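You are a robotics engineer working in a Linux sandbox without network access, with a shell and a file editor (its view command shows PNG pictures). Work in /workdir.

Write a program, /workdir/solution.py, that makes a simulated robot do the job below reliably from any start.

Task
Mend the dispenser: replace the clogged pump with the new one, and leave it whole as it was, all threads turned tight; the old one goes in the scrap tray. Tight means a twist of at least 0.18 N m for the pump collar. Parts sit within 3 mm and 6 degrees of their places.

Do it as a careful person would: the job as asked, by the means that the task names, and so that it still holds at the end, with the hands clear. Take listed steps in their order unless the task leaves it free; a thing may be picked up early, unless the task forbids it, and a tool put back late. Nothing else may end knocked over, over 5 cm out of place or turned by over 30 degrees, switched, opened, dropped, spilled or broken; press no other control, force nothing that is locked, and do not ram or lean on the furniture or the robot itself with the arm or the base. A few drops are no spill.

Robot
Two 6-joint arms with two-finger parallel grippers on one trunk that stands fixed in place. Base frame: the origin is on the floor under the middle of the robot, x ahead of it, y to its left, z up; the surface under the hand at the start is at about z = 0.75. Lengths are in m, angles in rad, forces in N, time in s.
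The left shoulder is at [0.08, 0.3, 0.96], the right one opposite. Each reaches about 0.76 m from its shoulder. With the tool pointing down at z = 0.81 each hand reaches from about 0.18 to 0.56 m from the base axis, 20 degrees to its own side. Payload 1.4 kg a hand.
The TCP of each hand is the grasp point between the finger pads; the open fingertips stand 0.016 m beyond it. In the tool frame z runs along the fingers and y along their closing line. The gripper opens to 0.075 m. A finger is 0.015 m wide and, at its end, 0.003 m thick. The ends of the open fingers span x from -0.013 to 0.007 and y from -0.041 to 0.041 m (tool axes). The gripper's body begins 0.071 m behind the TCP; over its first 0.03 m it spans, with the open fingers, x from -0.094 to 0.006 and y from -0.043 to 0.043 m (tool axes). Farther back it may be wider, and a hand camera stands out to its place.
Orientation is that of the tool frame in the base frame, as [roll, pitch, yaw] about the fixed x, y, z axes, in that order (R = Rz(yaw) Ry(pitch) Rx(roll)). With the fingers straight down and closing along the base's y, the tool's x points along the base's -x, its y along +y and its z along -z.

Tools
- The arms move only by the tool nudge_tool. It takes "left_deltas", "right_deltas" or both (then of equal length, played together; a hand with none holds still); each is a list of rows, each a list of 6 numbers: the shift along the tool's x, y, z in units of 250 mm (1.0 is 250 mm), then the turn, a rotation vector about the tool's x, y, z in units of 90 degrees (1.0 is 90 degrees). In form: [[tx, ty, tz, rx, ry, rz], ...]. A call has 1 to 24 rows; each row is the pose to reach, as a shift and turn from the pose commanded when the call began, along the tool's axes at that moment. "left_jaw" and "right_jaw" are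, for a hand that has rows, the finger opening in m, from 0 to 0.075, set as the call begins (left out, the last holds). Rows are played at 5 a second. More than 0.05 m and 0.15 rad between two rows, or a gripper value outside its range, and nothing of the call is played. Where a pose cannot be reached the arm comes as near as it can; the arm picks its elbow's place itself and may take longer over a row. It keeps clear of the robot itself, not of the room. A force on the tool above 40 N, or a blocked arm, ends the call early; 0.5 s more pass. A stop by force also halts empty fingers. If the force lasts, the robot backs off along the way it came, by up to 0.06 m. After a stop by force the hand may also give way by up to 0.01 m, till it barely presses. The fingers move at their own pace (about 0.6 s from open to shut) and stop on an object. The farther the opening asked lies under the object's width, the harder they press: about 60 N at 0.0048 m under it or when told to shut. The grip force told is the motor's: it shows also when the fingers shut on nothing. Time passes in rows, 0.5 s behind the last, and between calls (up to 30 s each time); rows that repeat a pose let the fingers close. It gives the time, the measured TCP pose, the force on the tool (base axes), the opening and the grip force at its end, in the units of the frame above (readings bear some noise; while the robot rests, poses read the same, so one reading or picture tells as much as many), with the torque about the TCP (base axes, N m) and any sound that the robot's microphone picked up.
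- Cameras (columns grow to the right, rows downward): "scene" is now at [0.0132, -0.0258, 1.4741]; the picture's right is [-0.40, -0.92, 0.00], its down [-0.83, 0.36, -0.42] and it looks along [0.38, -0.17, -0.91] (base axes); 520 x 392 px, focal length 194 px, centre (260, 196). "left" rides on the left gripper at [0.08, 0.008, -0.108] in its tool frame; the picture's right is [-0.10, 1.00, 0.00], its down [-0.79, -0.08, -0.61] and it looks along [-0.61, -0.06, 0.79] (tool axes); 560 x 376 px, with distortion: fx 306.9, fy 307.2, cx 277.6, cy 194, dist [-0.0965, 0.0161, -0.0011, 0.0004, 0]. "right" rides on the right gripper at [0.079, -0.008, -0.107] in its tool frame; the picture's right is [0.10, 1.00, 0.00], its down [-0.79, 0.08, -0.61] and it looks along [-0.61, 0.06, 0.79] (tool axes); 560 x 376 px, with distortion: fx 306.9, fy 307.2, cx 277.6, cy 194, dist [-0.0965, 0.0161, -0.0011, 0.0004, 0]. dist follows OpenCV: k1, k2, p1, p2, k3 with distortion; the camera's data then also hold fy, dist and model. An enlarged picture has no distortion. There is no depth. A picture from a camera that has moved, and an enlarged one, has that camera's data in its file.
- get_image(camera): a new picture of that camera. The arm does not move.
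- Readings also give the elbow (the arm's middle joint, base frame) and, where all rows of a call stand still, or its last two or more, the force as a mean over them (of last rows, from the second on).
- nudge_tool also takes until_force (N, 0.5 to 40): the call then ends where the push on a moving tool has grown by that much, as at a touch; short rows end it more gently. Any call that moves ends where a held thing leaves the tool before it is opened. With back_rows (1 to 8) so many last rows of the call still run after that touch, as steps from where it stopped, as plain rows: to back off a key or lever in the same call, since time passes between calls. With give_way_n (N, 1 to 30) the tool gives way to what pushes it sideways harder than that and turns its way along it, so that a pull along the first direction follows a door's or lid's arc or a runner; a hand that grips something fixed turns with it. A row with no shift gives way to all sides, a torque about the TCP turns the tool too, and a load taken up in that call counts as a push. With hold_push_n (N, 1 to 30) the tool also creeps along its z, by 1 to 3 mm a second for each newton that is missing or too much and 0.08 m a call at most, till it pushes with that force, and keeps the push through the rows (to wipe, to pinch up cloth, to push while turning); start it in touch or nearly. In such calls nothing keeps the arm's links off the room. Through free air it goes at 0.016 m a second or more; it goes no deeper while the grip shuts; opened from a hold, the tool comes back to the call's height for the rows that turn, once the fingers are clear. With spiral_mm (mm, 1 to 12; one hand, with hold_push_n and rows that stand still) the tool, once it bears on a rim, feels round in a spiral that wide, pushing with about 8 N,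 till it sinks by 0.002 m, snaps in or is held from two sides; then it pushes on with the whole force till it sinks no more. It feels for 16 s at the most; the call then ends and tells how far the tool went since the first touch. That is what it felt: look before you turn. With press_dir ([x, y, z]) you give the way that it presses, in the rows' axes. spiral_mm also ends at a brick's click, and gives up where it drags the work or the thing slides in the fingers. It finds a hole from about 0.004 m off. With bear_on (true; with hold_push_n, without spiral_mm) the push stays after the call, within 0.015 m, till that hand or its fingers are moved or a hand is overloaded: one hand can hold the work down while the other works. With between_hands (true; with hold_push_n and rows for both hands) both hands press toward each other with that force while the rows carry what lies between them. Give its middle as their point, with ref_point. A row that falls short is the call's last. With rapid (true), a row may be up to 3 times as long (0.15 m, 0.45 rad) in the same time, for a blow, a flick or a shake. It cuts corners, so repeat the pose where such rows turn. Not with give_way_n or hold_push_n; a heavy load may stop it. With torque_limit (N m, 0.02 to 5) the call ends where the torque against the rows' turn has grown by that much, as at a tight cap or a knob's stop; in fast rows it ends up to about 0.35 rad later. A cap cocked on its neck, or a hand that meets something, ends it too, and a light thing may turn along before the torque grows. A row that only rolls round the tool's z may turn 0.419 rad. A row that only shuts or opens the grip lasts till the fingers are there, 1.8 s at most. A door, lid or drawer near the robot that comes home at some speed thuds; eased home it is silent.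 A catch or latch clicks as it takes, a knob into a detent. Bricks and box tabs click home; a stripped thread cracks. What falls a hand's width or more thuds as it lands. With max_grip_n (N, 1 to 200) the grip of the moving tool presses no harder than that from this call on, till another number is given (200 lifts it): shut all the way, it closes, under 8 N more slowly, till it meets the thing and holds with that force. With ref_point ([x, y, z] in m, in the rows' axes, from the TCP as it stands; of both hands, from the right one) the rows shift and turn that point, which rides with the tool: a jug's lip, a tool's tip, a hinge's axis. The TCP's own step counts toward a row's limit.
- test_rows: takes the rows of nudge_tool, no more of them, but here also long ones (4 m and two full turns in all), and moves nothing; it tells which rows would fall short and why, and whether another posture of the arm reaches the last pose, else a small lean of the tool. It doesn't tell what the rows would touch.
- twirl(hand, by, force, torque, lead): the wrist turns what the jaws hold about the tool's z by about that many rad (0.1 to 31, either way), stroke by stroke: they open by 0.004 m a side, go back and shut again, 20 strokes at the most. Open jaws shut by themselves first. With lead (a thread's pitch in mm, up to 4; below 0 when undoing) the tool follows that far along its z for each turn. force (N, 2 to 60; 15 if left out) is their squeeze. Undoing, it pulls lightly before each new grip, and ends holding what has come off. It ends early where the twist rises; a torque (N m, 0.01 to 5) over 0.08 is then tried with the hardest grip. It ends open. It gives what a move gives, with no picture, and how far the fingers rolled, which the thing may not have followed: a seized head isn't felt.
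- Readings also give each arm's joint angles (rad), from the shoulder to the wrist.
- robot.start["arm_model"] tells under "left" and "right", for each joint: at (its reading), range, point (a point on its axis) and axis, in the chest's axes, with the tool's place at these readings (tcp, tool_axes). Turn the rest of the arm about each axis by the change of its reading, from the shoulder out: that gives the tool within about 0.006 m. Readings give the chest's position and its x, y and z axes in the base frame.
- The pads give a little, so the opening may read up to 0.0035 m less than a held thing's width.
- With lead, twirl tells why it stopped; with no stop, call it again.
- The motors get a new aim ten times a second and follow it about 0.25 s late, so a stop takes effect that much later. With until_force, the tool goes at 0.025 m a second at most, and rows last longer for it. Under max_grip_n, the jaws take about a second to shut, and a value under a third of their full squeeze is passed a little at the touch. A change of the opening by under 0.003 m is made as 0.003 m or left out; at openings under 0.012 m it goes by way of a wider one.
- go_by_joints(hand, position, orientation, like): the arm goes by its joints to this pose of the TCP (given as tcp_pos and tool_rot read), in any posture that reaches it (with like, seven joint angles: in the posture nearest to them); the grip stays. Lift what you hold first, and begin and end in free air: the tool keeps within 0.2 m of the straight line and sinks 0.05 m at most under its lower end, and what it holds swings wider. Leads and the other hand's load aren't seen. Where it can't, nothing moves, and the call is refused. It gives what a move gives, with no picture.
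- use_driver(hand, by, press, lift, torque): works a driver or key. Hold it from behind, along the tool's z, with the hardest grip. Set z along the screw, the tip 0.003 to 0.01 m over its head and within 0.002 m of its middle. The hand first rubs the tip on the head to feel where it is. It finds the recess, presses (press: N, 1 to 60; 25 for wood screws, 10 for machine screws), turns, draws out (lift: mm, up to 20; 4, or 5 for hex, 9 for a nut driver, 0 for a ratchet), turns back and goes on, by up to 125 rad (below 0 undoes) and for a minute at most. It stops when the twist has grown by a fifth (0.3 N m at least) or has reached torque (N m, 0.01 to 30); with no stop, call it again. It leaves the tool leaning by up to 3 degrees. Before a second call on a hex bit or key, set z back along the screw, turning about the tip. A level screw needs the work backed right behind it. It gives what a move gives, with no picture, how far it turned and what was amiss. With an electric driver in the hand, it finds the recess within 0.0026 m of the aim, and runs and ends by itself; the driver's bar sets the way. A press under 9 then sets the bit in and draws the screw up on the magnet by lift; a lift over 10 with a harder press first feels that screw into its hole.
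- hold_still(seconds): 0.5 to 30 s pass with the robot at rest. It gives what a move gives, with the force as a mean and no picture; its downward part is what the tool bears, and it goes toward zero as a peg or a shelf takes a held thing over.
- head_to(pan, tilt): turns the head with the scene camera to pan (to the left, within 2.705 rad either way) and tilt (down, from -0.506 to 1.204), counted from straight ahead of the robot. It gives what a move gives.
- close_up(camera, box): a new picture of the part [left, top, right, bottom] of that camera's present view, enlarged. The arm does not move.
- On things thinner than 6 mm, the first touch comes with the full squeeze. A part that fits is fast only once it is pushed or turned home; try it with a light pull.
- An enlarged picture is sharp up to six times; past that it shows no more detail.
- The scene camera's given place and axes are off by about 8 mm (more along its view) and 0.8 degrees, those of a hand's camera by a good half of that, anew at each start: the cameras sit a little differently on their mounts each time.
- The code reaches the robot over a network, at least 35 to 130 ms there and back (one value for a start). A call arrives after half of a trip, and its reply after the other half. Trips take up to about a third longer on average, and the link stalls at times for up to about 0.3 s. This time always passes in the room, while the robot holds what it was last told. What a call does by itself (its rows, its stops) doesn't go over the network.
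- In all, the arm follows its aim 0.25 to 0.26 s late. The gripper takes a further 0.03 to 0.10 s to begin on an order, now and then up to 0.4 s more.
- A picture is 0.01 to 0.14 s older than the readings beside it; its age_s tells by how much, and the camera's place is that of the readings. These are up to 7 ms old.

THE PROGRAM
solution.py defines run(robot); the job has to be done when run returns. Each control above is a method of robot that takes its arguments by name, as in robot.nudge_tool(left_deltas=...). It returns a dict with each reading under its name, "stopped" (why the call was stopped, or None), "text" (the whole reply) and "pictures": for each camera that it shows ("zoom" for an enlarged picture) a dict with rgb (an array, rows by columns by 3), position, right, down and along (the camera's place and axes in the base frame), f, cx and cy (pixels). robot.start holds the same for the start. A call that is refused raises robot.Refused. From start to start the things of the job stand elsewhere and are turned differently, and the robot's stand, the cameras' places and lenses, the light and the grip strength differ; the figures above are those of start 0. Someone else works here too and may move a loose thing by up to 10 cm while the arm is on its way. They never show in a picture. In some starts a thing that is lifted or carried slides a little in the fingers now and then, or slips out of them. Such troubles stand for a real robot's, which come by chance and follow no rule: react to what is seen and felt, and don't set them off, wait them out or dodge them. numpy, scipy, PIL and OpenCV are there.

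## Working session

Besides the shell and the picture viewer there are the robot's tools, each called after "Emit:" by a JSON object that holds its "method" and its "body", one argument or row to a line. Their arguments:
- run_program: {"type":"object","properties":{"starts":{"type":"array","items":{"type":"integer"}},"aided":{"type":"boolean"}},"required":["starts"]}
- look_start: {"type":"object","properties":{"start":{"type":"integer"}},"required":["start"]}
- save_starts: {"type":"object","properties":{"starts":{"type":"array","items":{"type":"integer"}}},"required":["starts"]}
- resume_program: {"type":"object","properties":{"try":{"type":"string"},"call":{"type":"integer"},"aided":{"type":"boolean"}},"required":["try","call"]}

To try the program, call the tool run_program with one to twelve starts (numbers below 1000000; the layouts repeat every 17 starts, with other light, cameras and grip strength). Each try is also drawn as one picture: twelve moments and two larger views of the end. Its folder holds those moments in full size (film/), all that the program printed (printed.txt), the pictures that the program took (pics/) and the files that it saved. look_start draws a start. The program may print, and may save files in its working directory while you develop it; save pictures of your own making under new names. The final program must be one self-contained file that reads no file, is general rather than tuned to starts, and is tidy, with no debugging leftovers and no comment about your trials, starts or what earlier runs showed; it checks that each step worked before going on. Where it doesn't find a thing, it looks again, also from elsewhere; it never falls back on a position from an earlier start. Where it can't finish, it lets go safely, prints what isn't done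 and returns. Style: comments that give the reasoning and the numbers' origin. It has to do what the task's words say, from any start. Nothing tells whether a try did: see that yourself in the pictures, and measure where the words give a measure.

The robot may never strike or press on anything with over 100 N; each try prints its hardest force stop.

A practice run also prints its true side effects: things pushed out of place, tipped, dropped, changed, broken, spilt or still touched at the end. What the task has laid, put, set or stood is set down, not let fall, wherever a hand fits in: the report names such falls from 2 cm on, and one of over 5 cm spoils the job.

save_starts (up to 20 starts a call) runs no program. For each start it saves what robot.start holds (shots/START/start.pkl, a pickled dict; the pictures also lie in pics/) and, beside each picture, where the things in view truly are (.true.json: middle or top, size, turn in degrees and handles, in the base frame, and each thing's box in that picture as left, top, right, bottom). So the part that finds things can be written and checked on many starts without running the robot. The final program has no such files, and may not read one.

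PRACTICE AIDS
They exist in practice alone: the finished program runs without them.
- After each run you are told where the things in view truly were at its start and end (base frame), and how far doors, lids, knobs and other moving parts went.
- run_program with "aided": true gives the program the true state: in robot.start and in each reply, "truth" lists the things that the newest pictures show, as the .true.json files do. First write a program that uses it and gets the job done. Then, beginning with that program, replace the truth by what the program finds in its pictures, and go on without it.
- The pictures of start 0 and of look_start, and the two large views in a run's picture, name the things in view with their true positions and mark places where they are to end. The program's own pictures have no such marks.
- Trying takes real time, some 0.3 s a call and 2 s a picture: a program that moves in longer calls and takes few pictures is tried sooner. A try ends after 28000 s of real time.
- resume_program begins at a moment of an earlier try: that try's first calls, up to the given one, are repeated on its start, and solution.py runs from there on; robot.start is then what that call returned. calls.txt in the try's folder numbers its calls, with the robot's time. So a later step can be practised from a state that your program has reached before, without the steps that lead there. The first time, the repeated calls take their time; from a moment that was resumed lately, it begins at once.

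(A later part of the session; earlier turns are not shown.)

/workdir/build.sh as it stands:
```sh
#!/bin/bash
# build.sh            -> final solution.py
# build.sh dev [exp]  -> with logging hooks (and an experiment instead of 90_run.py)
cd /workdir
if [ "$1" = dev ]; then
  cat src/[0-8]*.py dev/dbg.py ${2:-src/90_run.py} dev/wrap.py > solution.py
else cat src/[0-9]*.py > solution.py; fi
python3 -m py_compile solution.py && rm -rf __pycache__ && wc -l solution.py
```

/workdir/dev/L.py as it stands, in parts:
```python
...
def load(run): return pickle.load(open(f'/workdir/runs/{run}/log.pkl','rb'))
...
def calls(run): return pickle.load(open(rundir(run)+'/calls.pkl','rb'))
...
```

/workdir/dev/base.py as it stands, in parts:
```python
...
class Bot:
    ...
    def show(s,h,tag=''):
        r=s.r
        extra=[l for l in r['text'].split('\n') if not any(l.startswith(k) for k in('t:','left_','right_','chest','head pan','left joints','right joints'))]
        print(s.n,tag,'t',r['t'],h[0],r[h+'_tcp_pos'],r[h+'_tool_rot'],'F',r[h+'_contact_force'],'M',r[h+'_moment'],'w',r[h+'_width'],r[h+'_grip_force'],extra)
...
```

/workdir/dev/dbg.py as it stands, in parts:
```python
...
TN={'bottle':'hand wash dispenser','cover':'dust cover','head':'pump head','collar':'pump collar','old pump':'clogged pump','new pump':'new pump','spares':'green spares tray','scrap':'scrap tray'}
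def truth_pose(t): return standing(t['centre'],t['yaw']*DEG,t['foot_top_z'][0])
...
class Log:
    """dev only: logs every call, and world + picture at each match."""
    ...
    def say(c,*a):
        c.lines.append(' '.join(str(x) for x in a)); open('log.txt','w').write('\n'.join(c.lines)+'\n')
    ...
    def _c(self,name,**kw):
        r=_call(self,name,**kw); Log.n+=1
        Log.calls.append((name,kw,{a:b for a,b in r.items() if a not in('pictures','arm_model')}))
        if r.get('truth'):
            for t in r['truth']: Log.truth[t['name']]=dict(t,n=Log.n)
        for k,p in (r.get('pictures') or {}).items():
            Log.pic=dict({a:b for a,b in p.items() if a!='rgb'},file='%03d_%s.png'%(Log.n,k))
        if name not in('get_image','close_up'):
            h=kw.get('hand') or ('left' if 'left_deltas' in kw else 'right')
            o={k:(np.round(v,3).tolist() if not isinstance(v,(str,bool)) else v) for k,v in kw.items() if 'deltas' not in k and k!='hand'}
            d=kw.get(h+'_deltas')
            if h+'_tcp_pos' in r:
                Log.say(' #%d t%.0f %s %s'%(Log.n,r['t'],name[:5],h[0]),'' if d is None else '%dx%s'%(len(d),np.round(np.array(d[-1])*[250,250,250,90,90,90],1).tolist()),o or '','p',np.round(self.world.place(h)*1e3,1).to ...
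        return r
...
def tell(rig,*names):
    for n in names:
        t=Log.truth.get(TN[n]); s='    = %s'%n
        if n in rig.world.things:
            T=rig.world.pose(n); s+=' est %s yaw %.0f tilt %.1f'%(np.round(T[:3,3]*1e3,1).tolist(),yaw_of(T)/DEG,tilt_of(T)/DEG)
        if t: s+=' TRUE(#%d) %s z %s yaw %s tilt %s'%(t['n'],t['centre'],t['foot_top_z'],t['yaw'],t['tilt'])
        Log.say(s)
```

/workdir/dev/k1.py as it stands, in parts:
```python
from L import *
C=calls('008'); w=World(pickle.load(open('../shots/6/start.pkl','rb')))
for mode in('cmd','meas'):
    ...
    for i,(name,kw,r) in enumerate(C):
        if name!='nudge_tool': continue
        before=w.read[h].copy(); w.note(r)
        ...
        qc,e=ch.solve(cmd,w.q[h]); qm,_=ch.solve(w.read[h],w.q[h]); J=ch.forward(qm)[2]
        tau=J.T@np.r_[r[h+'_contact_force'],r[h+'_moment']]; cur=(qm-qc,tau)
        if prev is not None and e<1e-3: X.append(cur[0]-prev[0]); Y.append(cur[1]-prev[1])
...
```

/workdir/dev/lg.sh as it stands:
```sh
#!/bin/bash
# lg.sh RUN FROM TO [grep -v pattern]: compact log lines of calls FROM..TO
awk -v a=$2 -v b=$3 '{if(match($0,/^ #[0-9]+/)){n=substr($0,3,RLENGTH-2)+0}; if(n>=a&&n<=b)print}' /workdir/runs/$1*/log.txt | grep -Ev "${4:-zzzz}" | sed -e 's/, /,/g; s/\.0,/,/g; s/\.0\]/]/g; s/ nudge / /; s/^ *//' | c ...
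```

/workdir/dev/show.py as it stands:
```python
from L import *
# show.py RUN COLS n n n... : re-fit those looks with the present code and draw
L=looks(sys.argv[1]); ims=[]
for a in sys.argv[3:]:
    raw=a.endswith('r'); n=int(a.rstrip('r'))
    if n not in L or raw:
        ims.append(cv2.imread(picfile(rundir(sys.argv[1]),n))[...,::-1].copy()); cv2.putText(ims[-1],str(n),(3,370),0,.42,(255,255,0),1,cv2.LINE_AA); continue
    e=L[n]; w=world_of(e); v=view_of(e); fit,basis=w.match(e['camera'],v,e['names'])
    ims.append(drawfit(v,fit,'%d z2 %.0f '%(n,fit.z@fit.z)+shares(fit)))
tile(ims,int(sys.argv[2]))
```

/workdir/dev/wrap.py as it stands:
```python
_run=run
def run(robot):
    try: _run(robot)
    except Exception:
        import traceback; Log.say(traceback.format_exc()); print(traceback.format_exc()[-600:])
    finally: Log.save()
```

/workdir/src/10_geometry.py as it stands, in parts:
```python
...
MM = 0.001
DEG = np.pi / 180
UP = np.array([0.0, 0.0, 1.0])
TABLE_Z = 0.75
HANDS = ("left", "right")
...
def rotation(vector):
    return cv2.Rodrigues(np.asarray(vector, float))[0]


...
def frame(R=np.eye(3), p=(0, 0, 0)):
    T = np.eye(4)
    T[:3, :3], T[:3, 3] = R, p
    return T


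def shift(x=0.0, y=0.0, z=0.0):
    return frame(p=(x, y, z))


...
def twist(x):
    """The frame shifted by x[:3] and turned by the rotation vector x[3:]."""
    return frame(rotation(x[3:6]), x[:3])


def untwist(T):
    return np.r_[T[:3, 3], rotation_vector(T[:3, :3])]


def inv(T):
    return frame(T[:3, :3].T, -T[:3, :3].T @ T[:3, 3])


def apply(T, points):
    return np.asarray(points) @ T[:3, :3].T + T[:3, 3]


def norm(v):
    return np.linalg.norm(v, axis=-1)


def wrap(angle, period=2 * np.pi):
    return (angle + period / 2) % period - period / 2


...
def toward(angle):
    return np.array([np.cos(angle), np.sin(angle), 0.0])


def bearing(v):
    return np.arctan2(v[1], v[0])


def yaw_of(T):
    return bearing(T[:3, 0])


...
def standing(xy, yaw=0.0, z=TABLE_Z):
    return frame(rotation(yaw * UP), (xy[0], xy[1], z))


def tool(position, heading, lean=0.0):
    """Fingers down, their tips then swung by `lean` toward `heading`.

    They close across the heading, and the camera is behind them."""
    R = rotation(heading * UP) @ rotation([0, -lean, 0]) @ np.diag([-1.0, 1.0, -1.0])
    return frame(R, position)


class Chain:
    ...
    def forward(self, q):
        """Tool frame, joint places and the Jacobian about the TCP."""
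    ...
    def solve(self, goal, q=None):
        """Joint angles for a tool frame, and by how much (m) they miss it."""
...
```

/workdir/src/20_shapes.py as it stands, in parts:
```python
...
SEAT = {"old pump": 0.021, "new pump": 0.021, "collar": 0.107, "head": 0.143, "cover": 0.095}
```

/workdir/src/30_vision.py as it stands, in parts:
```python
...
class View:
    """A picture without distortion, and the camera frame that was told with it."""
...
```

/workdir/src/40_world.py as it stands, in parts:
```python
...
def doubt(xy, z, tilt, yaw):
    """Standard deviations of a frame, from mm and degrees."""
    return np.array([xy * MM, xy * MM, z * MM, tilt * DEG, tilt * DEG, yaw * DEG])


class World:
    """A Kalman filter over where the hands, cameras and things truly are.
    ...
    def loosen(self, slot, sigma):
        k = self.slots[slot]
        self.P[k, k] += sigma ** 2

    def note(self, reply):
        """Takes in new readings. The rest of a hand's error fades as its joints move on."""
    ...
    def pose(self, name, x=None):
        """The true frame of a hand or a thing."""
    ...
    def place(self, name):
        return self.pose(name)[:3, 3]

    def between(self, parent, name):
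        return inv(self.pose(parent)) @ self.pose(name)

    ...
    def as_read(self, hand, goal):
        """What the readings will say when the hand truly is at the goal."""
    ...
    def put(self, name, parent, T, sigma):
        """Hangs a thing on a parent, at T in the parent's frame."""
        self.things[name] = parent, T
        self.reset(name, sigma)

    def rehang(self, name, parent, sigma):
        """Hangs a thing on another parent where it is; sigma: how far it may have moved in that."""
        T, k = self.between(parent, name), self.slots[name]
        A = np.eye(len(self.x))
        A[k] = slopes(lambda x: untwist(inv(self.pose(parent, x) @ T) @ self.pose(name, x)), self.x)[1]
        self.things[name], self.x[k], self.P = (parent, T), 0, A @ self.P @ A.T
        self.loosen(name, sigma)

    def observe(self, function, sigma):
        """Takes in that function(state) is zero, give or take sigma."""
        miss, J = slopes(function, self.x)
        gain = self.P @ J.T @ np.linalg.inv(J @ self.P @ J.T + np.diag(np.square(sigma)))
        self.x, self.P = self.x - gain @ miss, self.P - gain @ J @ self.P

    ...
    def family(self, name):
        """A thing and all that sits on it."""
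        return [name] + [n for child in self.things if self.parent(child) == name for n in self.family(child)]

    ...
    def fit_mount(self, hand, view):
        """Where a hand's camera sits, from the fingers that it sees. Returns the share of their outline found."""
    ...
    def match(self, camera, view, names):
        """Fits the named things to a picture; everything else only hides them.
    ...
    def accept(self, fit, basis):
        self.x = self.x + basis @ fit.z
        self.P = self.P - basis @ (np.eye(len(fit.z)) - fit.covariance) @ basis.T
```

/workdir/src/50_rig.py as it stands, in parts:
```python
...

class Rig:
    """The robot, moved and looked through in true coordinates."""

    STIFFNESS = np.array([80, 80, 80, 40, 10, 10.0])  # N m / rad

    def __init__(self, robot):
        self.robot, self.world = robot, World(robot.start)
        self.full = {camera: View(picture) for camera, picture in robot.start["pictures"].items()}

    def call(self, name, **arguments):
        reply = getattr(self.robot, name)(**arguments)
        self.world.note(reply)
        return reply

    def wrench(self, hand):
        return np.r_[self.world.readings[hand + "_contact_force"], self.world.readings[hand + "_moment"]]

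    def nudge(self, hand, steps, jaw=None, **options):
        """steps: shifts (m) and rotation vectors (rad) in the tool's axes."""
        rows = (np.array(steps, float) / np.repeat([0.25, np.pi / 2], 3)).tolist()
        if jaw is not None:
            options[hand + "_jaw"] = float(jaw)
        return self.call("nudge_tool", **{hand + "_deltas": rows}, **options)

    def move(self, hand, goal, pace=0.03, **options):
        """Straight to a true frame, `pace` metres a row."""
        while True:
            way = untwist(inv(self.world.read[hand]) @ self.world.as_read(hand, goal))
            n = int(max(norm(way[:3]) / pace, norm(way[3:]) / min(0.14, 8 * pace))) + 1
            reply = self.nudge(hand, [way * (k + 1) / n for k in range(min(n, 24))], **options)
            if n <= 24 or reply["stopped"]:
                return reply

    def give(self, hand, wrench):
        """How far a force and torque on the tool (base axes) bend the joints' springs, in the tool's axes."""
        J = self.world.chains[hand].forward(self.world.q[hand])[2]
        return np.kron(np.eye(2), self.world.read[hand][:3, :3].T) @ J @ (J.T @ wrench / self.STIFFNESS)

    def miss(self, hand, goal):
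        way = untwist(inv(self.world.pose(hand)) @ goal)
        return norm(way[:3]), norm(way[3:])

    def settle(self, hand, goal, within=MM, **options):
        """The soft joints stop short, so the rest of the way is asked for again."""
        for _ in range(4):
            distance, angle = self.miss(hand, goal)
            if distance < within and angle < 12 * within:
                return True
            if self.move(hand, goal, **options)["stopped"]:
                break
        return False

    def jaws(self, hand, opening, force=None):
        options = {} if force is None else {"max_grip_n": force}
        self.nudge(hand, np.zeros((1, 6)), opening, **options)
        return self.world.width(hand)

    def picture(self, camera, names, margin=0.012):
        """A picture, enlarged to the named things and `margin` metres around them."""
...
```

View /workdir/m.png

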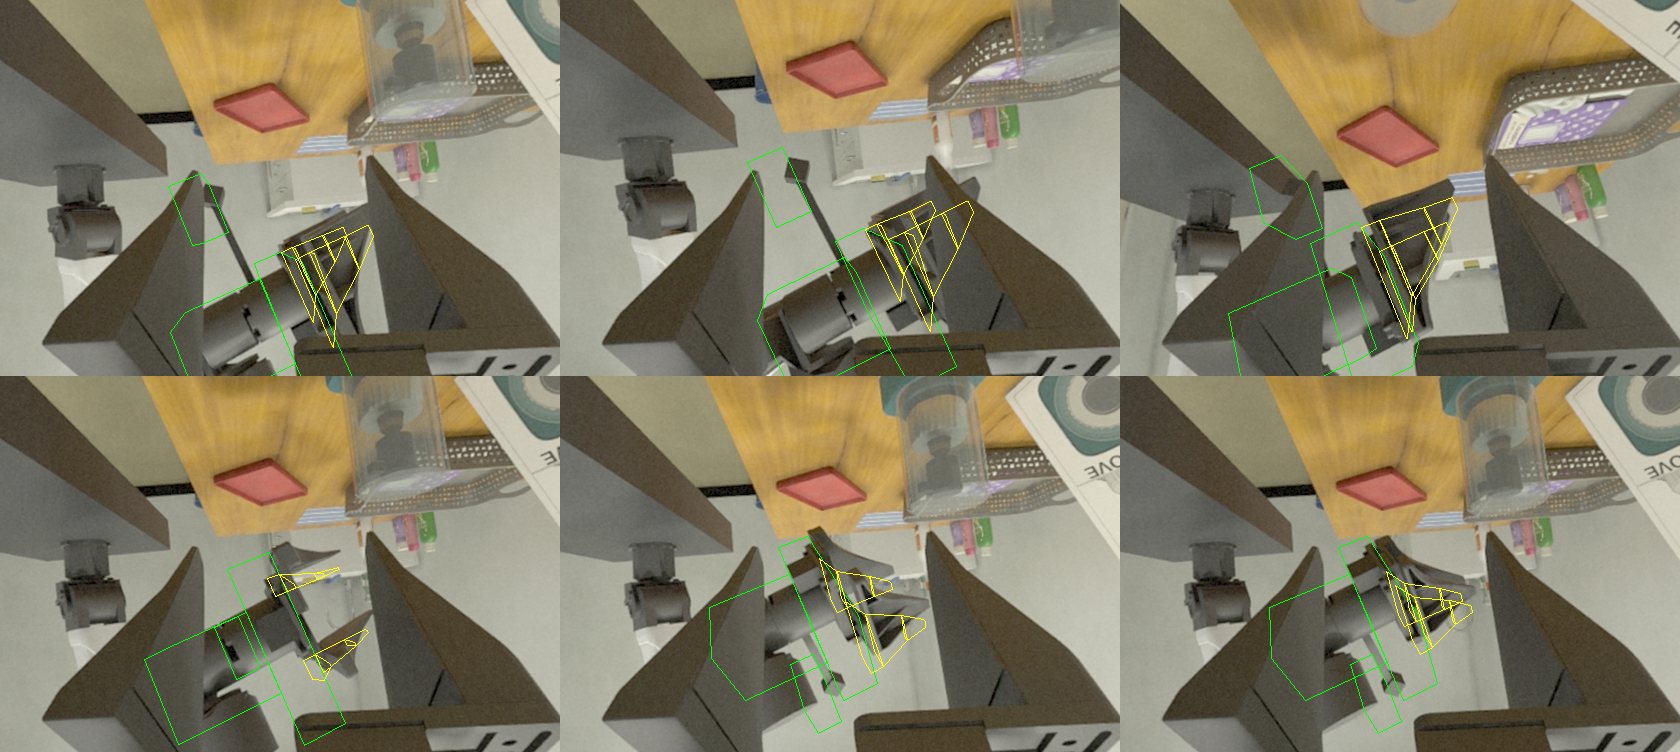

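```bash
cd /workdir/dev && cat > e9.py <<'E'
def run(robot):
    g=Rig(robot); w=g.world; rng=np.random.default_rng(0)
    p=w.place('left'); g.move('left',tool([p[0],p[1],.94],0,0)); g.move('left',tool([.33,.10,.92],-30*DEG,0))
    g.call('hold_still',seconds=1); g.call('hold_still',seconds=3)
    for k in range(6): g.nudge('left',np.zeros((1,6)))
    for ax in range(3):
        for s in [1]*6+[-1]*12+[1]*6:
            d=np.zeros(6); d[ax]=s*.001; g.nudge('left',[d])
    for k in range(12):
        d=np.zeros(6); d[2]=.02*(-1)**k; g.nudge('left',[d*.25,d*.5,d*.75,d]); g.call('hold_still',seconds=1)
E
cd .. && ./build.sh dev dev/e9.py
```

```text
812 solution.py
```

Emit:
{"method": "run_program", "body": {
  "starts": [6]
}}

```text
start 6: the program ran to its end; ended at 107 s after 106 calls; force stops 0; side effects: none; picture: runs/010_start6/film.png
truly, at the start (base frame, m): hand wash dispenser middle [0.408, 0.053, 0.81], turned -99.0 degrees; new pump middle [0.451, 0.292, 0.826], turned -67.0 degrees; pump head middle [0.404, 0.054, 0.904], turned -99.0 degrees; pump collar middle [0.408, 0.053, 0.867], turned -99.0 degrees; dust cover middle [0.408, 0.053, 0.884], turned -99.0 degrees; disp scrap top [0.37, -0.369, 0.754], turned -59.0 degrees; green spares tray middle [0.451, 0.292, 0.793], turned -67.0 degrees; scrap tray middle [0.37, -0.369, 0.759], turned -59.0 degrees; crumpled wet wipe middle [0.644, -0.276, 0.762], its own corners [[0.578, -0.237, 0.778], [0.61, -0.313, 0.753], [0.68, -0.33, 0.77], [0.669, -0.233, 0.753]], 54% lying open; fresh wet wipe middle [0.69, -0.391, 0.76], its own corners [[0.614, -0.372, 0.76], [0.615, -0.41, 0.76], [0.765, -0.41, 0.76], [0.764, -0.372, 0.76]], 65% lying open; pack of wet wipes middle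 [0.69, -0.392, 0.759]; leaflet middle [0.678, 0.12, 0.883], turned -93.0 degrees; plastic basket middle [0.723, -0.343, 0.788], turned -90.0 degrees; folded wet wipe middle [0.758, -0.27, 0.755], its own corners [[0.725, -0.232, 0.753], [0.724, -0.232, 0.753], [0.725, -0.233, 0.754], [0.726, -0.232, 0.754]], 27% lying open
truly, at the end (base frame, m): hand wash dispenser middle [0.408, 0.053, 0.81], turned -99.0 degrees; new pump middle [0.451, 0.292, 0.826], turned -67.0 degrees; disp scrap top [0.37, -0.369, 0.754], turned -59.0 degrees; scrap tray middle [0.37, -0.369, 0.759], turned -59.0 degrees; green spares tray middle [0.451, 0.292, 0.793], turned -67.0 degrees; crumpled wet wipe middle [0.644, -0.276, 0.762], its own corners [[0.578, -0.237, 0.778], [0.61, -0.313, 0.753], [0.68, -0.33, 0.77], [0.669, -0.233, 0.753]], 54% lying open; fresh wet wipe middle [0.69, -0.391, 0.76], its own corners [[0.614, -0.372, 0.76], [0.615, -0.41, 0.76], [0.765, -0.41, 0.76], [0.764, -0.372, 0.76]], 65% lying open; pack of wet wipes middle [0.69, -0.392, 0.759]; plastic basket middle [0.723, -0.343, 0.788], turned -90.0 degrees; leaflet middle [0.678, 0.12, 0.883], turned -93.0 degrees; folded wet wipe middle [0.758, -0.27, 0.755], its own corners [[0.725, -0.232, 0.753], [0.724, -0.232, 0.753], [0.725, -0.233, 0.754], [0.726, -0.232, 0.754]], 27% lying open
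```

```bash
cd /workdir/dev && cat > k2.py <<'E'
from L import *
np.set_printoptions(precision=1,suppress=True,linewidth=170)
C=calls('010'); st=pickle.load(open('../shots/6/start.pkl','rb')); w=World(st); h='left'; cmd=w.read[h].copy(); ch=w.chains[h]
rows=[]
for i,(name,kw,r) in enumerate(C):
    w.note(r)
    if name=='nudge_tool': cmd=cmd@twist(np.array(kw[h+'_deltas'][-1])*np.repeat([.25,np.pi/2],3))
    qc,_=ch.solve(cmd,w.q[h]); qm,_=ch.solve(w.read[h],w.q[h]); J=ch.forward(qm)[2]
    if i==1: T0=w.read[h].copy(); C0=cmd.copy()
    tau=J.T@np.r_[r[h+'_contact_force'],r[h+'_moment']]
    if i>=1 and (i<12 or 82<=i<92 or (12<=i<82 and i%2)):print(i,name[:4],'cmd',untwist(inv(C0)@cmd)[:3]*1e3,'got',untwist(inv(T0)@w.read[h])[:3]*1e3,'lag mrad',(qm-qc)*1e3,'tau',tau[:4])
E
python3 k2.py | sed 's/  */ /g; s/\[ /[/g'
```

```text
1 nudg cmd [0. 0. 0.] got [0. 0. 0.] lag mrad [-2.2 2.4 -2.7 -0.4 -2.7 1.4] tau [0.3 -0.1 -0.6 -0.5]
2 hold cmd [0. 0. 0.] got [0.2 -1.1 0.1] lag mrad [1. 3.3 -3.4 0.4 -2.8 2.6] tau [0. -0.4 -0.3 0. ]
3 hold cmd [0. 0. 0.] got [0.2 -1.1 -0. ] lag mrad [1. 2.3 -2.5 -0.4 -2.7 2.6] tau [0. -0.2 0. 0.2]
4 nudg cmd [0. 0. 0.] got [0.2 -1.1 -0. ] lag mrad [1. 2.3 -2.5 -0.4 -2.7 2.6] tau [0.1 0.2 0.2 0. ]
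5 nudg cmd [0. 0. 0.] got [0.2 -1.1 -0. ] lag mrad [1. 2.3 -2.5 -0.4 -2.7 2.6] tau [0.1 0.3 0.1 -0.1]
6 nudg cmd [0. 0. 0.] got [0.2 -1.1 -0. ] lag mrad [1. 2.3 -2.5 -0.4 -2.7 2.6] tau [0.2 -0.1 -0.1 0. ]
7 nudg cmd [0. 0. 0.] got [0.2 -1.1 -0. ] lag mrad [1. 2.3 -2.5 -0.4 -2.7 2.6] tau [-0.2 -0.1 0. 0.1]
8 nudg cmd [0. 0. 0.] got [0.2 -1.1 -0. ] lag mrad [1. 2.3 -2.5 -0.4 -2.7 2.6] tau [-0. 0. 0.2 0.2]
9 nudg cmd [0. 0. 0.] got [0.1 -1.1 -0. ] lag mrad [0.9 2.6 -3. -0.3 -2.7 2.5] tau [-0. -0. -0. 0.]
10 nudg cmd [1. 0. 0.] got [0.8 -1. 0.5] lag mrad [0.6 4.9 -4.1 -0.5 -2.8 2.2] tau [0. -0.3 -0.5 -0.3]
11 nudg cmd [2. 0. 0.] got [0.8 -0.7 0.7] lag mrad [-0.7 10.8 -11.3 2.9 -3. 0.9] tau [0.3 -0.1 -0.2 -0.1]
13 nudg cmd [4. 0. 0.] got [4.5 -0.8 1.8] lag mrad [0.5 9.6 -4.3 2.1 -2.5 0.1] tau [0. -0.2 -0.4 -0.1]
15 nudg cmd [6. 0. 0.] got [5.9 -0.5 1.1] lag mrad [-0.1 9.4 -7.2 3.2 -2.4 -0.5] tau [-0.5 0. -0.2 -0.2]
17 nudg cmd [4. 0. 0.] got [6.1 0.6 1.2] lag mrad [-3.2 2.4 3.6 1.4 -2.6 0.4] tau [0.1 0.7 1.5 0.8]
19 nudg cmd [2. 0. 0.] got [3.2 -1. -0.9] lag mrad [1.8 -2.2 0.3 1.3 -1.7 1.4] tau [-0.1 0.5 1.2 0.7]
21 nudg cmd [0. 0. 0.] got [0.8 -0.9 -0.9] lag mrad [1.3 -4.7 3.2 -3.1 -1.3 3. ] tau [0.1 0. 0.4 0.4]
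23 nudg cmd [-2. 0. 0.] got [-1.4 -0.6 -1.2] lag mrad [0.3 -4.1 1.3 -1.7 -1.3 1.9] tau [0. -0.1 0.3 0.3]
25 nudg cmd [-4. 0. -0.] got [-4.2 -0.7 -1.1] lag mrad [-0.5 -2.9 -0.3 -3.4 -3.1 2.1] tau [-0.2 0.1 0.2 0.1]
27 nudg cmd [-6. -0. -0.] got [-5.4 -1.4 -0.7] lag mrad [1.4 -5.5 5.1 -6.3 -3.1 4. ] tau [0.5 0.1 0.3 0.2]
29 nudg cmd [-4. 0. -0.] got [-5.4 -1.5 -0.7] lag mrad [1.3 2.2 -6.1 -2.7 -3.1 3.9] tau [-0.1 0. 0.1 0.1]
31 nudg cmd [-2. 0. 0.] got [-2.3 -1.2 0.9] lag mrad [1.6 7.7 -6.2 0.9 -2. 1.2] tau [-0. -0.1 -0.2 -0.1]
33 nudg cmd [0. 0. 0.] got [-0.6 -1.3 0.9] lag mrad [1.5 10.8 -10.2 3.9 -2.3 2.1] tau [0.1 0.3 -0.2 -0.4]
35 nudg cmd [0. 2. 0.] got [0.9 0.8 1.5] lag mrad [1.6 8.1 -3.4 2.7 -2.5 3.2] tau [0.2 0.3 0.1 -0.2]
37 nudg cmd [0. 4. 0.] got [0.9 3. 1.9] lag mrad [0.9 8. -1.6 1.1 -2.5 2.5] tau [0.1 -0. -0.3 -0.2]
39 nudg cmd [0. 6. 0.] got [0.9 4.7 1.2] lag mrad [1.9 7. -3.2 2.6 -2.4 3.5] tau [0.1 -0.2 -0.5 -0.3]
41 nudg cmd [0. 4. 0.] got [1. 4.1 1.6] lag mrad [-1.7 6.5 -0.8 0.8 -2.4 -0.1] tau [0.4 -0. -0.5 -0.5]
43 nudg cmd [0. 2. 0.] got [1.3 2.8 1.5] lag mrad [-3.4 4.9 1.1 0.5 -2.4 -3.8] tau [-0.3 0.2 -0.2 -0.3]
45 nudg cmd [0. 0. 0.] got [1.3 0.4 1.6] lag mrad [-2.4 5.1 1.1 0.2 -2.4 -2.8] tau [0. 0.2 0.4 0.2]
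47 nudg cmd [-0. -2. 0.] got [1.6 -1.3 1.4] lag mrad [-3. 0.8 5.9 -3.3 -2.2 -3.4] tau [-0.2 -0.1 -0.2 -0.2]
49 nudg cmd [-0. -4. 0.] got [1.8 -4.1 1.5] lag mrad [-0.6 0.6 6.7 -3.8 -2.2 -1. ] tau [-0.2 0. 0. 0. ]
51 nudg cmd [-0. -6. 0.] got [1.9 -5.3 1.4] lag mrad [-2.9 -0.5 7.8 -3.9 -2.2 -3.3] tau [-0.1 0.1 0.2 0.2]
53 nudg cmd [-0. -4. 0.] got [1.8 -4.7 1.4] lag mrad [0.7 0.7 6.1 -3.3 -2.2 2.3] tau [0. -0. -0.3 -0.2]
55 nudg cmd [-0. -2. 0.] got [1.4 -3.4 1. ] lag mrad [2.2 2.1 2.5 -1.1 -2.2 3.8] tau [0.1 0.1 0.3 0.2]
57 nudg cmd [0. 0. 0.] got [1.1 -0.4 0.9] lag mrad [-0.3 2.7 1.3 -0.5 -2.1 1.3] tau [-0. -0.1 0.2 0.3]
59 nudg cmd [0. 0. 2.] got [0.7 -1. 1.1] lag mrad [1.1 2.5 -5.9 5.8 -2. 2.7] tau [-0.1 -0.4 -0.5 -0.1]
61 nudg cmd [0. 0. 4.] got [0.7 -0.8 2.6] lag mrad [0.6 2. -7.2 7.6 -2. 2.2] tau [-0.2 -0. 0.2 0.2]
63 nudg cmd [0. -0. 6.] got [-0.2 -1.2 4.3] lag mrad [1.8 0.9 -7.7 4.3 -1.5 3.4] tau [0. -0.3 -0.3 -0. ]
65 nudg cmd [0. 0. 4.] got [0.3 -1.2 4.5] lag mrad [1.9 1.1 1.1 -3.7 -1.6 3.5] tau [0. -0.3 -0.4 -0.2]
67 nudg cmd [0. 0. 2.] got [1.2 -1. 4.2] lag mrad [1.3 2.8 6.2 -6.5 -2. 2.9] tau [0.1 0.2 0.1 -0. ]
69 nudg cmd [0. 0. 0.] got [0.5 -1.1 2.5] lag mrad [1.6 3.5 6. -9. -1.8 2.2] tau [-0.3 0.1 0.2 0.1]
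71 nudg cmd [0. 0. -2.] got [1.8 -0.6 1.5] lag mrad [0.1 4.7 9.3 -7.6 -2.4 1.7] tau [0.3 0.7 1.1 0.5]
73 nudg cmd [-0. 0. -4.] got [0.9 -0.8 -0.9] lag mrad [0.5 5.8 5.8 -7.1 -2.3 2.1] tau [0.2 0. 0.1 0.1]
75 nudg cmd [-0. 0. -6.] got [1.8 -0.6 -1.9] lag mrad [0.1 5.5 10.7 -8.8 -2.6 1.7] tau [0.1 0.1 -0. -0.1]
77 nudg cmd [-0. 0. -4.] got [1.7 -1.1 -1.8] lag mrad [1.7 4.4 4.5 -2.5 -2.4 1.3] tau [-0. -0.1 -0.3 -0.2]
79 nudg cmd [0. 0. -2.] got [1.4 -1. -1.6] lag mrad [1.5 2.7 -0.6 2.3 -2.2 1.1] tau [0. -0.2 -0.6 -0.4]
81 nudg cmd [0. 0. 0.] got [1.7 -1.7 -0.8] lag mrad [3.4 1. -3. 6.4 -2.3 2. ] tau [0.1 -0.1 -0.7 -0.6]
82 nudg cmd [0. 0. 20.] got [1.2 -0.9 16.2] lag mrad [1.4 -8.4 -3. 7. -1.3 3. ] tau [0.2 0.2 0.3 0.1]
83 hold cmd [0. 0. 20.] got [1.2 -0.8 16.1] lag mrad [1.2 -8.7 -3. 7.2 -1.3 2.8] tau [0.1 -0.1 -0.1 0.1]
84 nudg cmd [0. 0. 0.] got [1. -0.6 3.1] lag mrad [0. 7.4 3.9 -4.8 -2.4 1.6] tau [0.1 0.3 0.6 0.2]
85 hold cmd [0. 0. 0.] got [0.9 -0.7 3. ] lag mrad [0.4 6.2 4.9 -6.6 -2.2 2. ] tau [-0.3 -0. -0.2 -0.2]
86 nudg cmd [0. 0. 20.] got [0.3 -0.5 16.3] lag mrad [0.3 -7.3 -4.7 5.4 -1.1 1.9] tau [0.3 -0.2 -1.1 -0.8]
87 hold cmd [0. 0. 20.] got [0.8 -0.8 16.7] lag mrad [1. -6.6 -3.7 5.8 -1.3 2.6] tau [0.1 -0.1 -0.1 -0. ]
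88 nudg cmd [0. 0. 0.] got [1.8 -0.6 4.6] lag mrad [0.4 4.6 13.7 -12.9 -2.3 -0. ] tau [0. 0.1 0. -0. ]
89 hold cmd [0. 0. 0.] got [1.3 -1. 3.8] lag mrad [1.4 5.1 9.6 -10.2 -2.2 1. ] tau [-0.2 -0.4 -0.3 -0.1]
90 nudg cmd [0. 0. 20.] got [1.4 -1.3 16.3] lag mrad [2.9 -8.9 -2. 6.4 -1.3 2.5] tau [0.2 -0.2 -0.2 -0.1]
91 hold cmd [0. 0. 20.] got [1.4 -1.3 16.3] lag mrad [2.9 -8.9 -2. 6.4 -1.3 2.5] tau [-0. 0. 0. -0.]
```

```bash
cd /workdir/dev && cat > k1.py <<'E'
from L import *
C=calls('008'); st=pickle.load(open('../shots/6/start.pkl','rb')); w=World(st)
for mode in('cmd','meas'):
  for h in HANDS:
    X=[];Y=[]
    w.note(st); cmd=w.read[h].copy(); ch=w.chains[h]
    for i,(name,kw,r) in enumerate(C[:75]):
        if name!='nudge_tool': continue
        before=w.read[h].copy(); w.note(r)
        if h+'_deltas' in kw:
            d=np.array(kw[h+'_deltas'][-1])*np.repeat([.25,np.pi/2],3)
            if mode=='cmd': cmd=cmd@twist(d)
            else: R=before[:3,:3]; cmd=frame(rotation(R@d[3:])@cmd[:3,:3],cmd[:3,3]+R@d[:3])
        qc,e=ch.solve(cmd,w.q[h]); qm,_=ch.solve(w.read[h],w.q[h]); J=ch.forward(qm)[2]
        tau=J.T@np.r_[r[h+'_contact_force'],r[h+'_moment']]; X.append(qm-qc); Y.append(tau)
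        if (h,i+1) in(('right',42),('right',45),('left',59),('left',74)): print(mode,h,i+1,(qm-qc)*1e3,tau,e)
    X=np.array(X);Y=np.array(Y); K=(X*Y).sum(0)/(X*X).sum(0)
    print(mode,h,len(X),'K',K,'res',(Y-X*K).std(0),'sd',Y.std(0))
E
python3 k1.py
```

```text
cmd left 59 [-68.2  -98.17 -60.49 -11.07  74.21 -40.93] [-4.71 -7.64 -5.62 -0.31  0.72 -0.39] 6.191041722972734e-05
cmd left 74 [ 6.21 -7.18  1.39  3.73  5.25  5.63] [-0.02  0.25  0.85  0.52  0.02 -0.02] 1.4808701359582519e-05
cmd left 47 K [68.87 69.13 74.72  9.43  9.94  7.39] res [0.18 0.6  0.69 0.45 0.11 0.05] sd [1.15 1.91 1.48 0.53 0.22 0.11]
cmd right 42 [   1.2   -66.13  -34.85 -150.76  -12.08    3.23] [ 0.55 -4.18 -2.77 -1.93 -0.26  0.14] 1.1175382032320767e-06
cmd right 45 [   1.39  -64.92  -34.49 -154.23   -9.82    3.01] [ 0.64 -4.37 -3.21 -2.1  -0.27  0.18] 1.1044414281002522e-06
cmd right 47 K [44.33 66.44 76.37 11.04 11.02 10.88] res [0.33 0.44 0.45 0.34 0.13 0.07] sd [0.37 2.26 1.44 1.14 0.14 0.08]
meas left 59 [ -61.5  -115.18  -55.3     1.84   75.18  -31.68] [-4.71 -7.64 -5.62 -0.31  0.72 -0.39] 7.224911871456776e-05
meas left 74 [ 11.82  18.38   2.55 -22.64  -6.54  11.71] [-0.02  0.25  0.85  0.52  0.02 -0.02] 9.849291815702883e-05
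meas left 47 K [73.4  60.21 60.58  8.25  9.79  7.19] res [0.18 0.58 0.93 0.46 0.11 0.05] sd [1.15 1.91 1.48 0.53 0.22 0.11]
meas right 42 [  -7.07  -71.87  -24.02 -162.74  -32.29   21.16] [ 0.55 -4.18 -2.77 -1.93 -0.26  0.14] 1.2301443559478046e-06
meas right 45 [  -6.88  -70.65  -23.67 -166.21  -30.03   20.94] [ 0.64 -4.37 -3.21 -2.1  -0.27  0.18] 1.212201077925948e-06
meas right 47 K [16.24 60.78 69.33 10.45  0.95  3.04] res [0.34 0.58 0.8  0.34 0.14 0.07] sd [0.37 2.26 1.44 1.14 0.14 0.08]
```

```bash
cd /workdir
python3 - <<'E'
p='src/50_rig.py'; s=open(p).read()
a=s.index('class Rig'); b=s.index('    def miss(')
s=s[:a]+'''class Rig:
    """The robot, moved and looked through in true coordinates."""

    STIFFNESS = np.array([75, 75, 75, 10, 10, 10.0])  # N m / rad: the joints' torque over their lag

    def __init__(self, robot):
        self.robot, self.world = robot, World(robot.start)
        self.full = {camera: View(picture) for camera, picture in robot.start["pictures"].items()}
        self.aim = dict(self.world.read)  # the commanded poses, from which rows count

    def call(self, name, **arguments):
        reply = getattr(self.robot, name)(**arguments)
        self.world.note(reply)
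        return reply

    def wrench(self, hand):
        return np.r_[self.world.readings[hand + "_contact_force"], self.world.readings[hand + "_moment"]]

    def aim_for(self, hand, read, force):
        """The command under which the soft joints rest at a pose while a force acts on the tool."""
        chain = self.world.chains[hand]
        q, _ = chain.solve(read, self.world.q[hand])
        T, _, J = chain.forward(q)
        return read @ inv(T) @ chain.forward(q - J[:3].T @ force / self.STIFFNESS)[0]

    def command(self, hand, aim, pace=0.03, jaw=None, **options):
        """Leads the commanded pose straight to `aim`, `pace` metres a row. True unless it was stopped."""
        if jaw is not None:
            options[hand + "_jaw"] = float(jaw)
        while True:
            way = untwist(inv(self.aim[hand]) @ aim)
            n = int(max(norm(way[:3]) / pace, norm(way[3:]) / min(0.14, 8 * pace))) + 1
            steps = np.outer(np.arange(1, min(n, 24) + 1) / n, way)
            options[hand + "_deltas"] = (steps / np.repeat([0.25, np.pi / 2], 3)).tolist()
            stopped = self.call("nudge_tool", **options)["stopped"]
            self.aim[hand] = self.world.read[hand] if stopped else self.aim[hand] @ twist(steps[-1])
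            if n <= 24 or stopped:
                return not stopped

    def move(self, hand, goal, load=None, **options):
        """Straight to a true frame. load: the force on the tool there; if left out, it stays as it is."""
        read, now, aim = self.world.as_read(hand, goal), self.world.read[hand], self.aim[hand]
        if load is None:
            aim = frame(read[:3, :3] @ now[:3, :3].T @ aim[:3, :3], aim[:3, 3] + read[:3, 3] - now[:3, 3])
        else:
            aim = self.aim_for(hand, read, load)
        return self.command(hand, aim, **options)

'''+s[b:]
s=s.replace('''            if self.move(hand, goal, **options)["stopped"]:''','''            if not self.move(hand, goal, **options):''')
s=s.replace('''        self.nudge(hand, np.zeros((1, 6)), opening, **options)''','''        self.command(hand, self.aim[hand], jaw=opening, **options)''')
open(p,'w').write(s)
p='dev/dbg.py'; s=open(p).read()
s=s.replace("'F',r[h+'_contact_force'],'M',r[h+'_moment'],","'F',r[h+'_contact_force'],'Mz',r[h+'_moment'][2],")
open(p,'w').write(s)
E
cat > dev/ex.py <<'E'
def look(g,cam,names,around=None,margin=0.012):
    v=g.picture(cam,around or names,margin); fit,basis=g.world.match(cam,v,names)
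    if fit.score>10: g.world.accept(fit,basis)
    return fit
def on_table(w,n):
    w.observe(lambda x:(lambda T:np.r_[T[2,3]-TABLE_Z,T[2,:2]])(w.pose(n,x)),[.2*MM,.1*DEG,.1*DEG])
def gripped(w,h,n):
    w.rehang(n,h,doubt(1,.5,1,1)); w.loosen(h+' rest',doubt(1,.5,.3,.3))
    def f(x):
        T=inv(w.pose(h,x))@w.pose(n,x); a=T[:3,2]; p=T[:3,3]-a*(a@T[:3,3])
        return np.r_[p[1],a[1]]
    w.observe(f,[.5*MM,1*DEG])
def run(robot):
    g=Rig(robot); w=g.world; T={t['name']:t for t in robot.start['truth']}; Z=0*UP
    for h in HANDS: Log.say('mount',w.fit_mount(h,g.full[h]))
    for n in('bottle','spares','scrap'): w.put(n,None,truth_pose(T[TN[n]]),doubt(2,.3,.1,2))
    for n in('old pump','collar','head','cover'): w.put(n,'bottle',shift(z=SEAT[n]),doubt(.01,.01,.01,.01))
    w.put('new pump','spares',shift(z=.008),doubt(1,.5,1,1))
    for h,sg in(('left',1),('right',-1)):
        p=w.place(h); g.move(h,tool([p[0],p[1],.96],0,5*DEG)); g.move(h,tool([.30,.3*sg,.96],0,20*DEG))
    B=w.place('bottle'); nat=bearing(B-[.06,-.3,0]); H=lambda:nat+wrap(yaw_of(w.pose('bottle'))-nat,np.pi/2)
    hold=lambda back,z=.062:tool(w.place('bottle')+z*UP-back*toward(H()),H(),72*DEG)
    fam=lambda:w.family('bottle')
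    def grab():
        g.move('right',hold(.14,.12)); look(g,'right',fam(),margin=.04); look(g,'right',fam())
        g.move('right',hold(.075,.07)); look(g,'right',fam()); g.settle('right',hold(.065)); look(g,'right',fam())
        g.move('right',hold(.02),pace=.015); g.settle('right',hold(.02))
        g.jaws('right',0,40); gripped(w,'right','bottle'); look(g,'right',fam()); tell(g,'bottle')
    grab()
    carry=lambda h,n,goal:goal@inv(w.between(h,n))
    g.move('right',carry('right','bottle',shift(z=.02)@w.pose('bottle')),load=-4.5*UP,pace=.01); look(g,'right',fam()); tell(g,'bottle')
    spot=np.array([.345,.07]); turn=bearing(spot-[.06,-.3])-H(); yaw=yaw_of(w.pose('bottle'))+turn; nat=bearing(spot-[.06,-.3])
    goal=carry('right','bottle',standing(spot,yaw,.77)); g.move('right',goal,pace=.015); g.settle('right',goal,.002); look(g,'right',fam()); tell(g,'bottle')
    goal=carry('right','bottle',standing(spot,yaw)); g.move('right',goal,pace=.005); g.move('right',goal,load=6*UP,pace=.01)
    w.rehang('bottle',None,doubt(1,3,2,1)); on_table(w,'bottle'); w.loosen('right rest',doubt(2,2,1,1)); look(g,'right',fam()); tell(g,'bottle')
    HL=bearing(spot-[.06,.3])+20*DEG; at=lambda n,z,lean,back=0:tool(apply(w.pose(n),[0,0,z])-back*toward(HL),HL,lean*DEG)
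    def pull(n):
        T0=w.pose('left')
        for F in range(2,22,2):
            g.move('left',shift(z=.002)@T0,load=-F*UP,pace=.005); g.call('get_image',camera='left'); tell(g,n)
            if w.place('left')[2]>T0[2,3]+.008: break
    def park(n,xy,jaw):
        HP=bearing(np.array(xy)-[.06,.3]); yaw=yaw_of(w.pose(n))+HP-HL; z=w.place(n)[2]
        g.move('left',carry('left',n,standing(xy,yaw,z-.03)),load=Z); g.move('left',carry('left',n,standing(xy,yaw,.765))); look(g,'left',[n])
        g.move('left',carry('left',n,standing(xy,yaw,.747)),pace=.004); look(g,'left',[n]); tell(g,n)
        g.jaws('left',jaw); w.rehang(n,None,doubt(1,3,2,1)); on_table(w,n); look(g,'left',[n]); tell(g,n)
        g.move('left',shift(z=.05)@w.pose('left'),load=Z); look(g,'left',[n]); p=w.place('left'); g.move('left',shift(z=.965-p[2])@w.pose('left'))
    # cover
    Log.say('COVER')
    g.move('left',at('cover',.125,12,.06)); look(g,'left',fam(),margin=.04); look(g,'left',fam())
    g.move('left',at('cover',.11,12)); look(g,'left',fam()); g.settle('left',at('cover',.105,12))
    g.move('left',at('cover',.072,12),pace=.015,jaw=.066); look(g,'left',fam()); g.settle('left',at('cover',.072,12))
    g.jaws('left',0,15); gripped(w,'left','cover'); look(g,'left',fam()); pull('cover')
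    g.move('left',carry('left','cover',w.pose('bottle')@shift(z=.12)),load=Z,pace=.01);g.move('left',carry('left','cover',w.pose('bottle')@shift(z=.178)),pace=.015)
    look(g,'left',['cover']); look(g,'left',fam()); look(g,'right',fam()); tell(g,'bottle','cover')
    park('cover',[.31,.25],.07)
    # head
    Log.say('HEAD')
    HL=HL+wrap(yaw_of(w.pose('head'))+np.pi/2-HL,np.pi); Log.say('HL',HL/DEG)
    g.move('left',at('head',.065,12,.02),jaw=.04); look(g,'left',fam()); look(g,'left',fam(),['head','collar'])
    g.move('left',at('head',.045,12)); g.settle('left',at('head',.045,12)); look(g,'left',fam(),['head','collar'])
    g.move('left',at('head',.02,12),pace=.01); look(g,'left',fam(),['head','collar']); g.settle('left',at('head',.02,12))
    g.jaws('left',0,25); gripped(w,'left','head'); look(g,'left',fam()+['head'],['head','collar']); pull('head')
    g.move('left',carry('left','head',w.pose('bottle')@shift(z=.19)),load=Z,pace=.015); look(g,'left',['head']); look(g,'left',fam(),['collar']); tell(g,'bottle','head')
    park('head',[.31,.33],.04)
    # collar
    Log.say('COLLAR')
    HL=bearing(spot-[.06,.3])+30*DEG
    g.move('left',at('collar',.10,0,.02),jaw=.05); look(g,'left',fam()); g.settle('left',at('collar',.07,0)); look(g,'left',fam(),['collar'],.03)
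    g.move('left',at('collar',.02,0),pace=.01); look(g,'left',fam(),['collar'],.03); g.settle('left',at('collar',.02,0)); look(g,'right',fam(),['collar'],.03)
    for k in range(6):
        r=g.call('twirl',hand='left',by=-3.0,force=25,torque=1.0,lead=-3); g.call('close_up',camera='right',box=[170,170,390,318]); tell(g,'bottle','collar','old pump')
        if r['left_grip_force']>5: break
E
./build.sh dev dev/ex.py
```

```text
885 solution.py
```

Emit:
{"method": "run_program", "body": {
  "starts": [6],
  "aided": true
}}

```text
start 6: the program ran to its end; ended at 503 s after 122 calls; force stops 0; side effects: disp bottle is still touched; picture: runs/011_start6/film.png
truly, at the start (base frame, m): hand wash dispenser middle [0.408, 0.053, 0.81], turned -99.0 degrees; new pump middle [0.451, 0.292, 0.826], turned -67.0 degrees; pump head middle [0.404, 0.054, 0.904], turned -99.0 degrees; pump collar middle [0.408, 0.053, 0.867], turned -99.0 degrees; dust cover middle [0.408, 0.053, 0.884], turned -99.0 degrees; disp scrap top [0.37, -0.369, 0.754], turned -59.0 degrees; green spares tray middle [0.451, 0.292, 0.793], turned -67.0 degrees; scrap tray middle [0.37, -0.369, 0.759], turned -59.0 degrees; crumpled wet wipe middle [0.644, -0.276, 0.762], its own corners [[0.578, -0.237, 0.778], [0.61, -0.313, 0.753], [0.68, -0.33, 0.77], [0.669, -0.233, 0.753]], 54% lying open; fresh wet wipe middle [0.69, -0.391, 0.76], its own corners [[0.614, -0.372, 0.76], [0.615, -0.41, 0.76], [0.765, -0.41, 0.76], [0.764, -0.372, 0.76]], 65% lying open; pack of wet wipes middle [0.69, -0.392, 0.759]; leaflet middle [0.678, 0.12, 0.883], turned -93.0 degrees; plastic basket middle [0.723, -0.343, 0.788], turned -90.0 degrees; folded wet wipe middle [0.758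, -0.27, 0.755], its own corners [[0.725, -0.232, 0.753], [0.724, -0.232, 0.753], [0.725, -0.233, 0.754], [0.726, -0.232, 0.754]], 27% lying open
truly, at the end (base frame, m): hand wash dispenser middle [0.339, 0.076, 0.811], turned -125.0 degrees; new pump middle [0.451, 0.292, 0.826], turned -67.0 degrees; pump head middle [0.301, 0.333, 0.761], turned -83.0 degrees; pump collar middle [0.339, 0.076, 0.868], turned -51.0 degrees; dust cover middle [0.307, 0.253, 0.789], turned -120.0 degrees; clogged pump middle [0.339, 0.077, 0.839], turned -125.0 degrees; green spares tray middle [0.451, 0.292, 0.793], turned -67.0 degrees; leaflet middle [0.678, 0.12, 0.883], turned -93.0 degrees; scrap tray middle [0.37, -0.369, 0.759], turned -59.0 degrees
```

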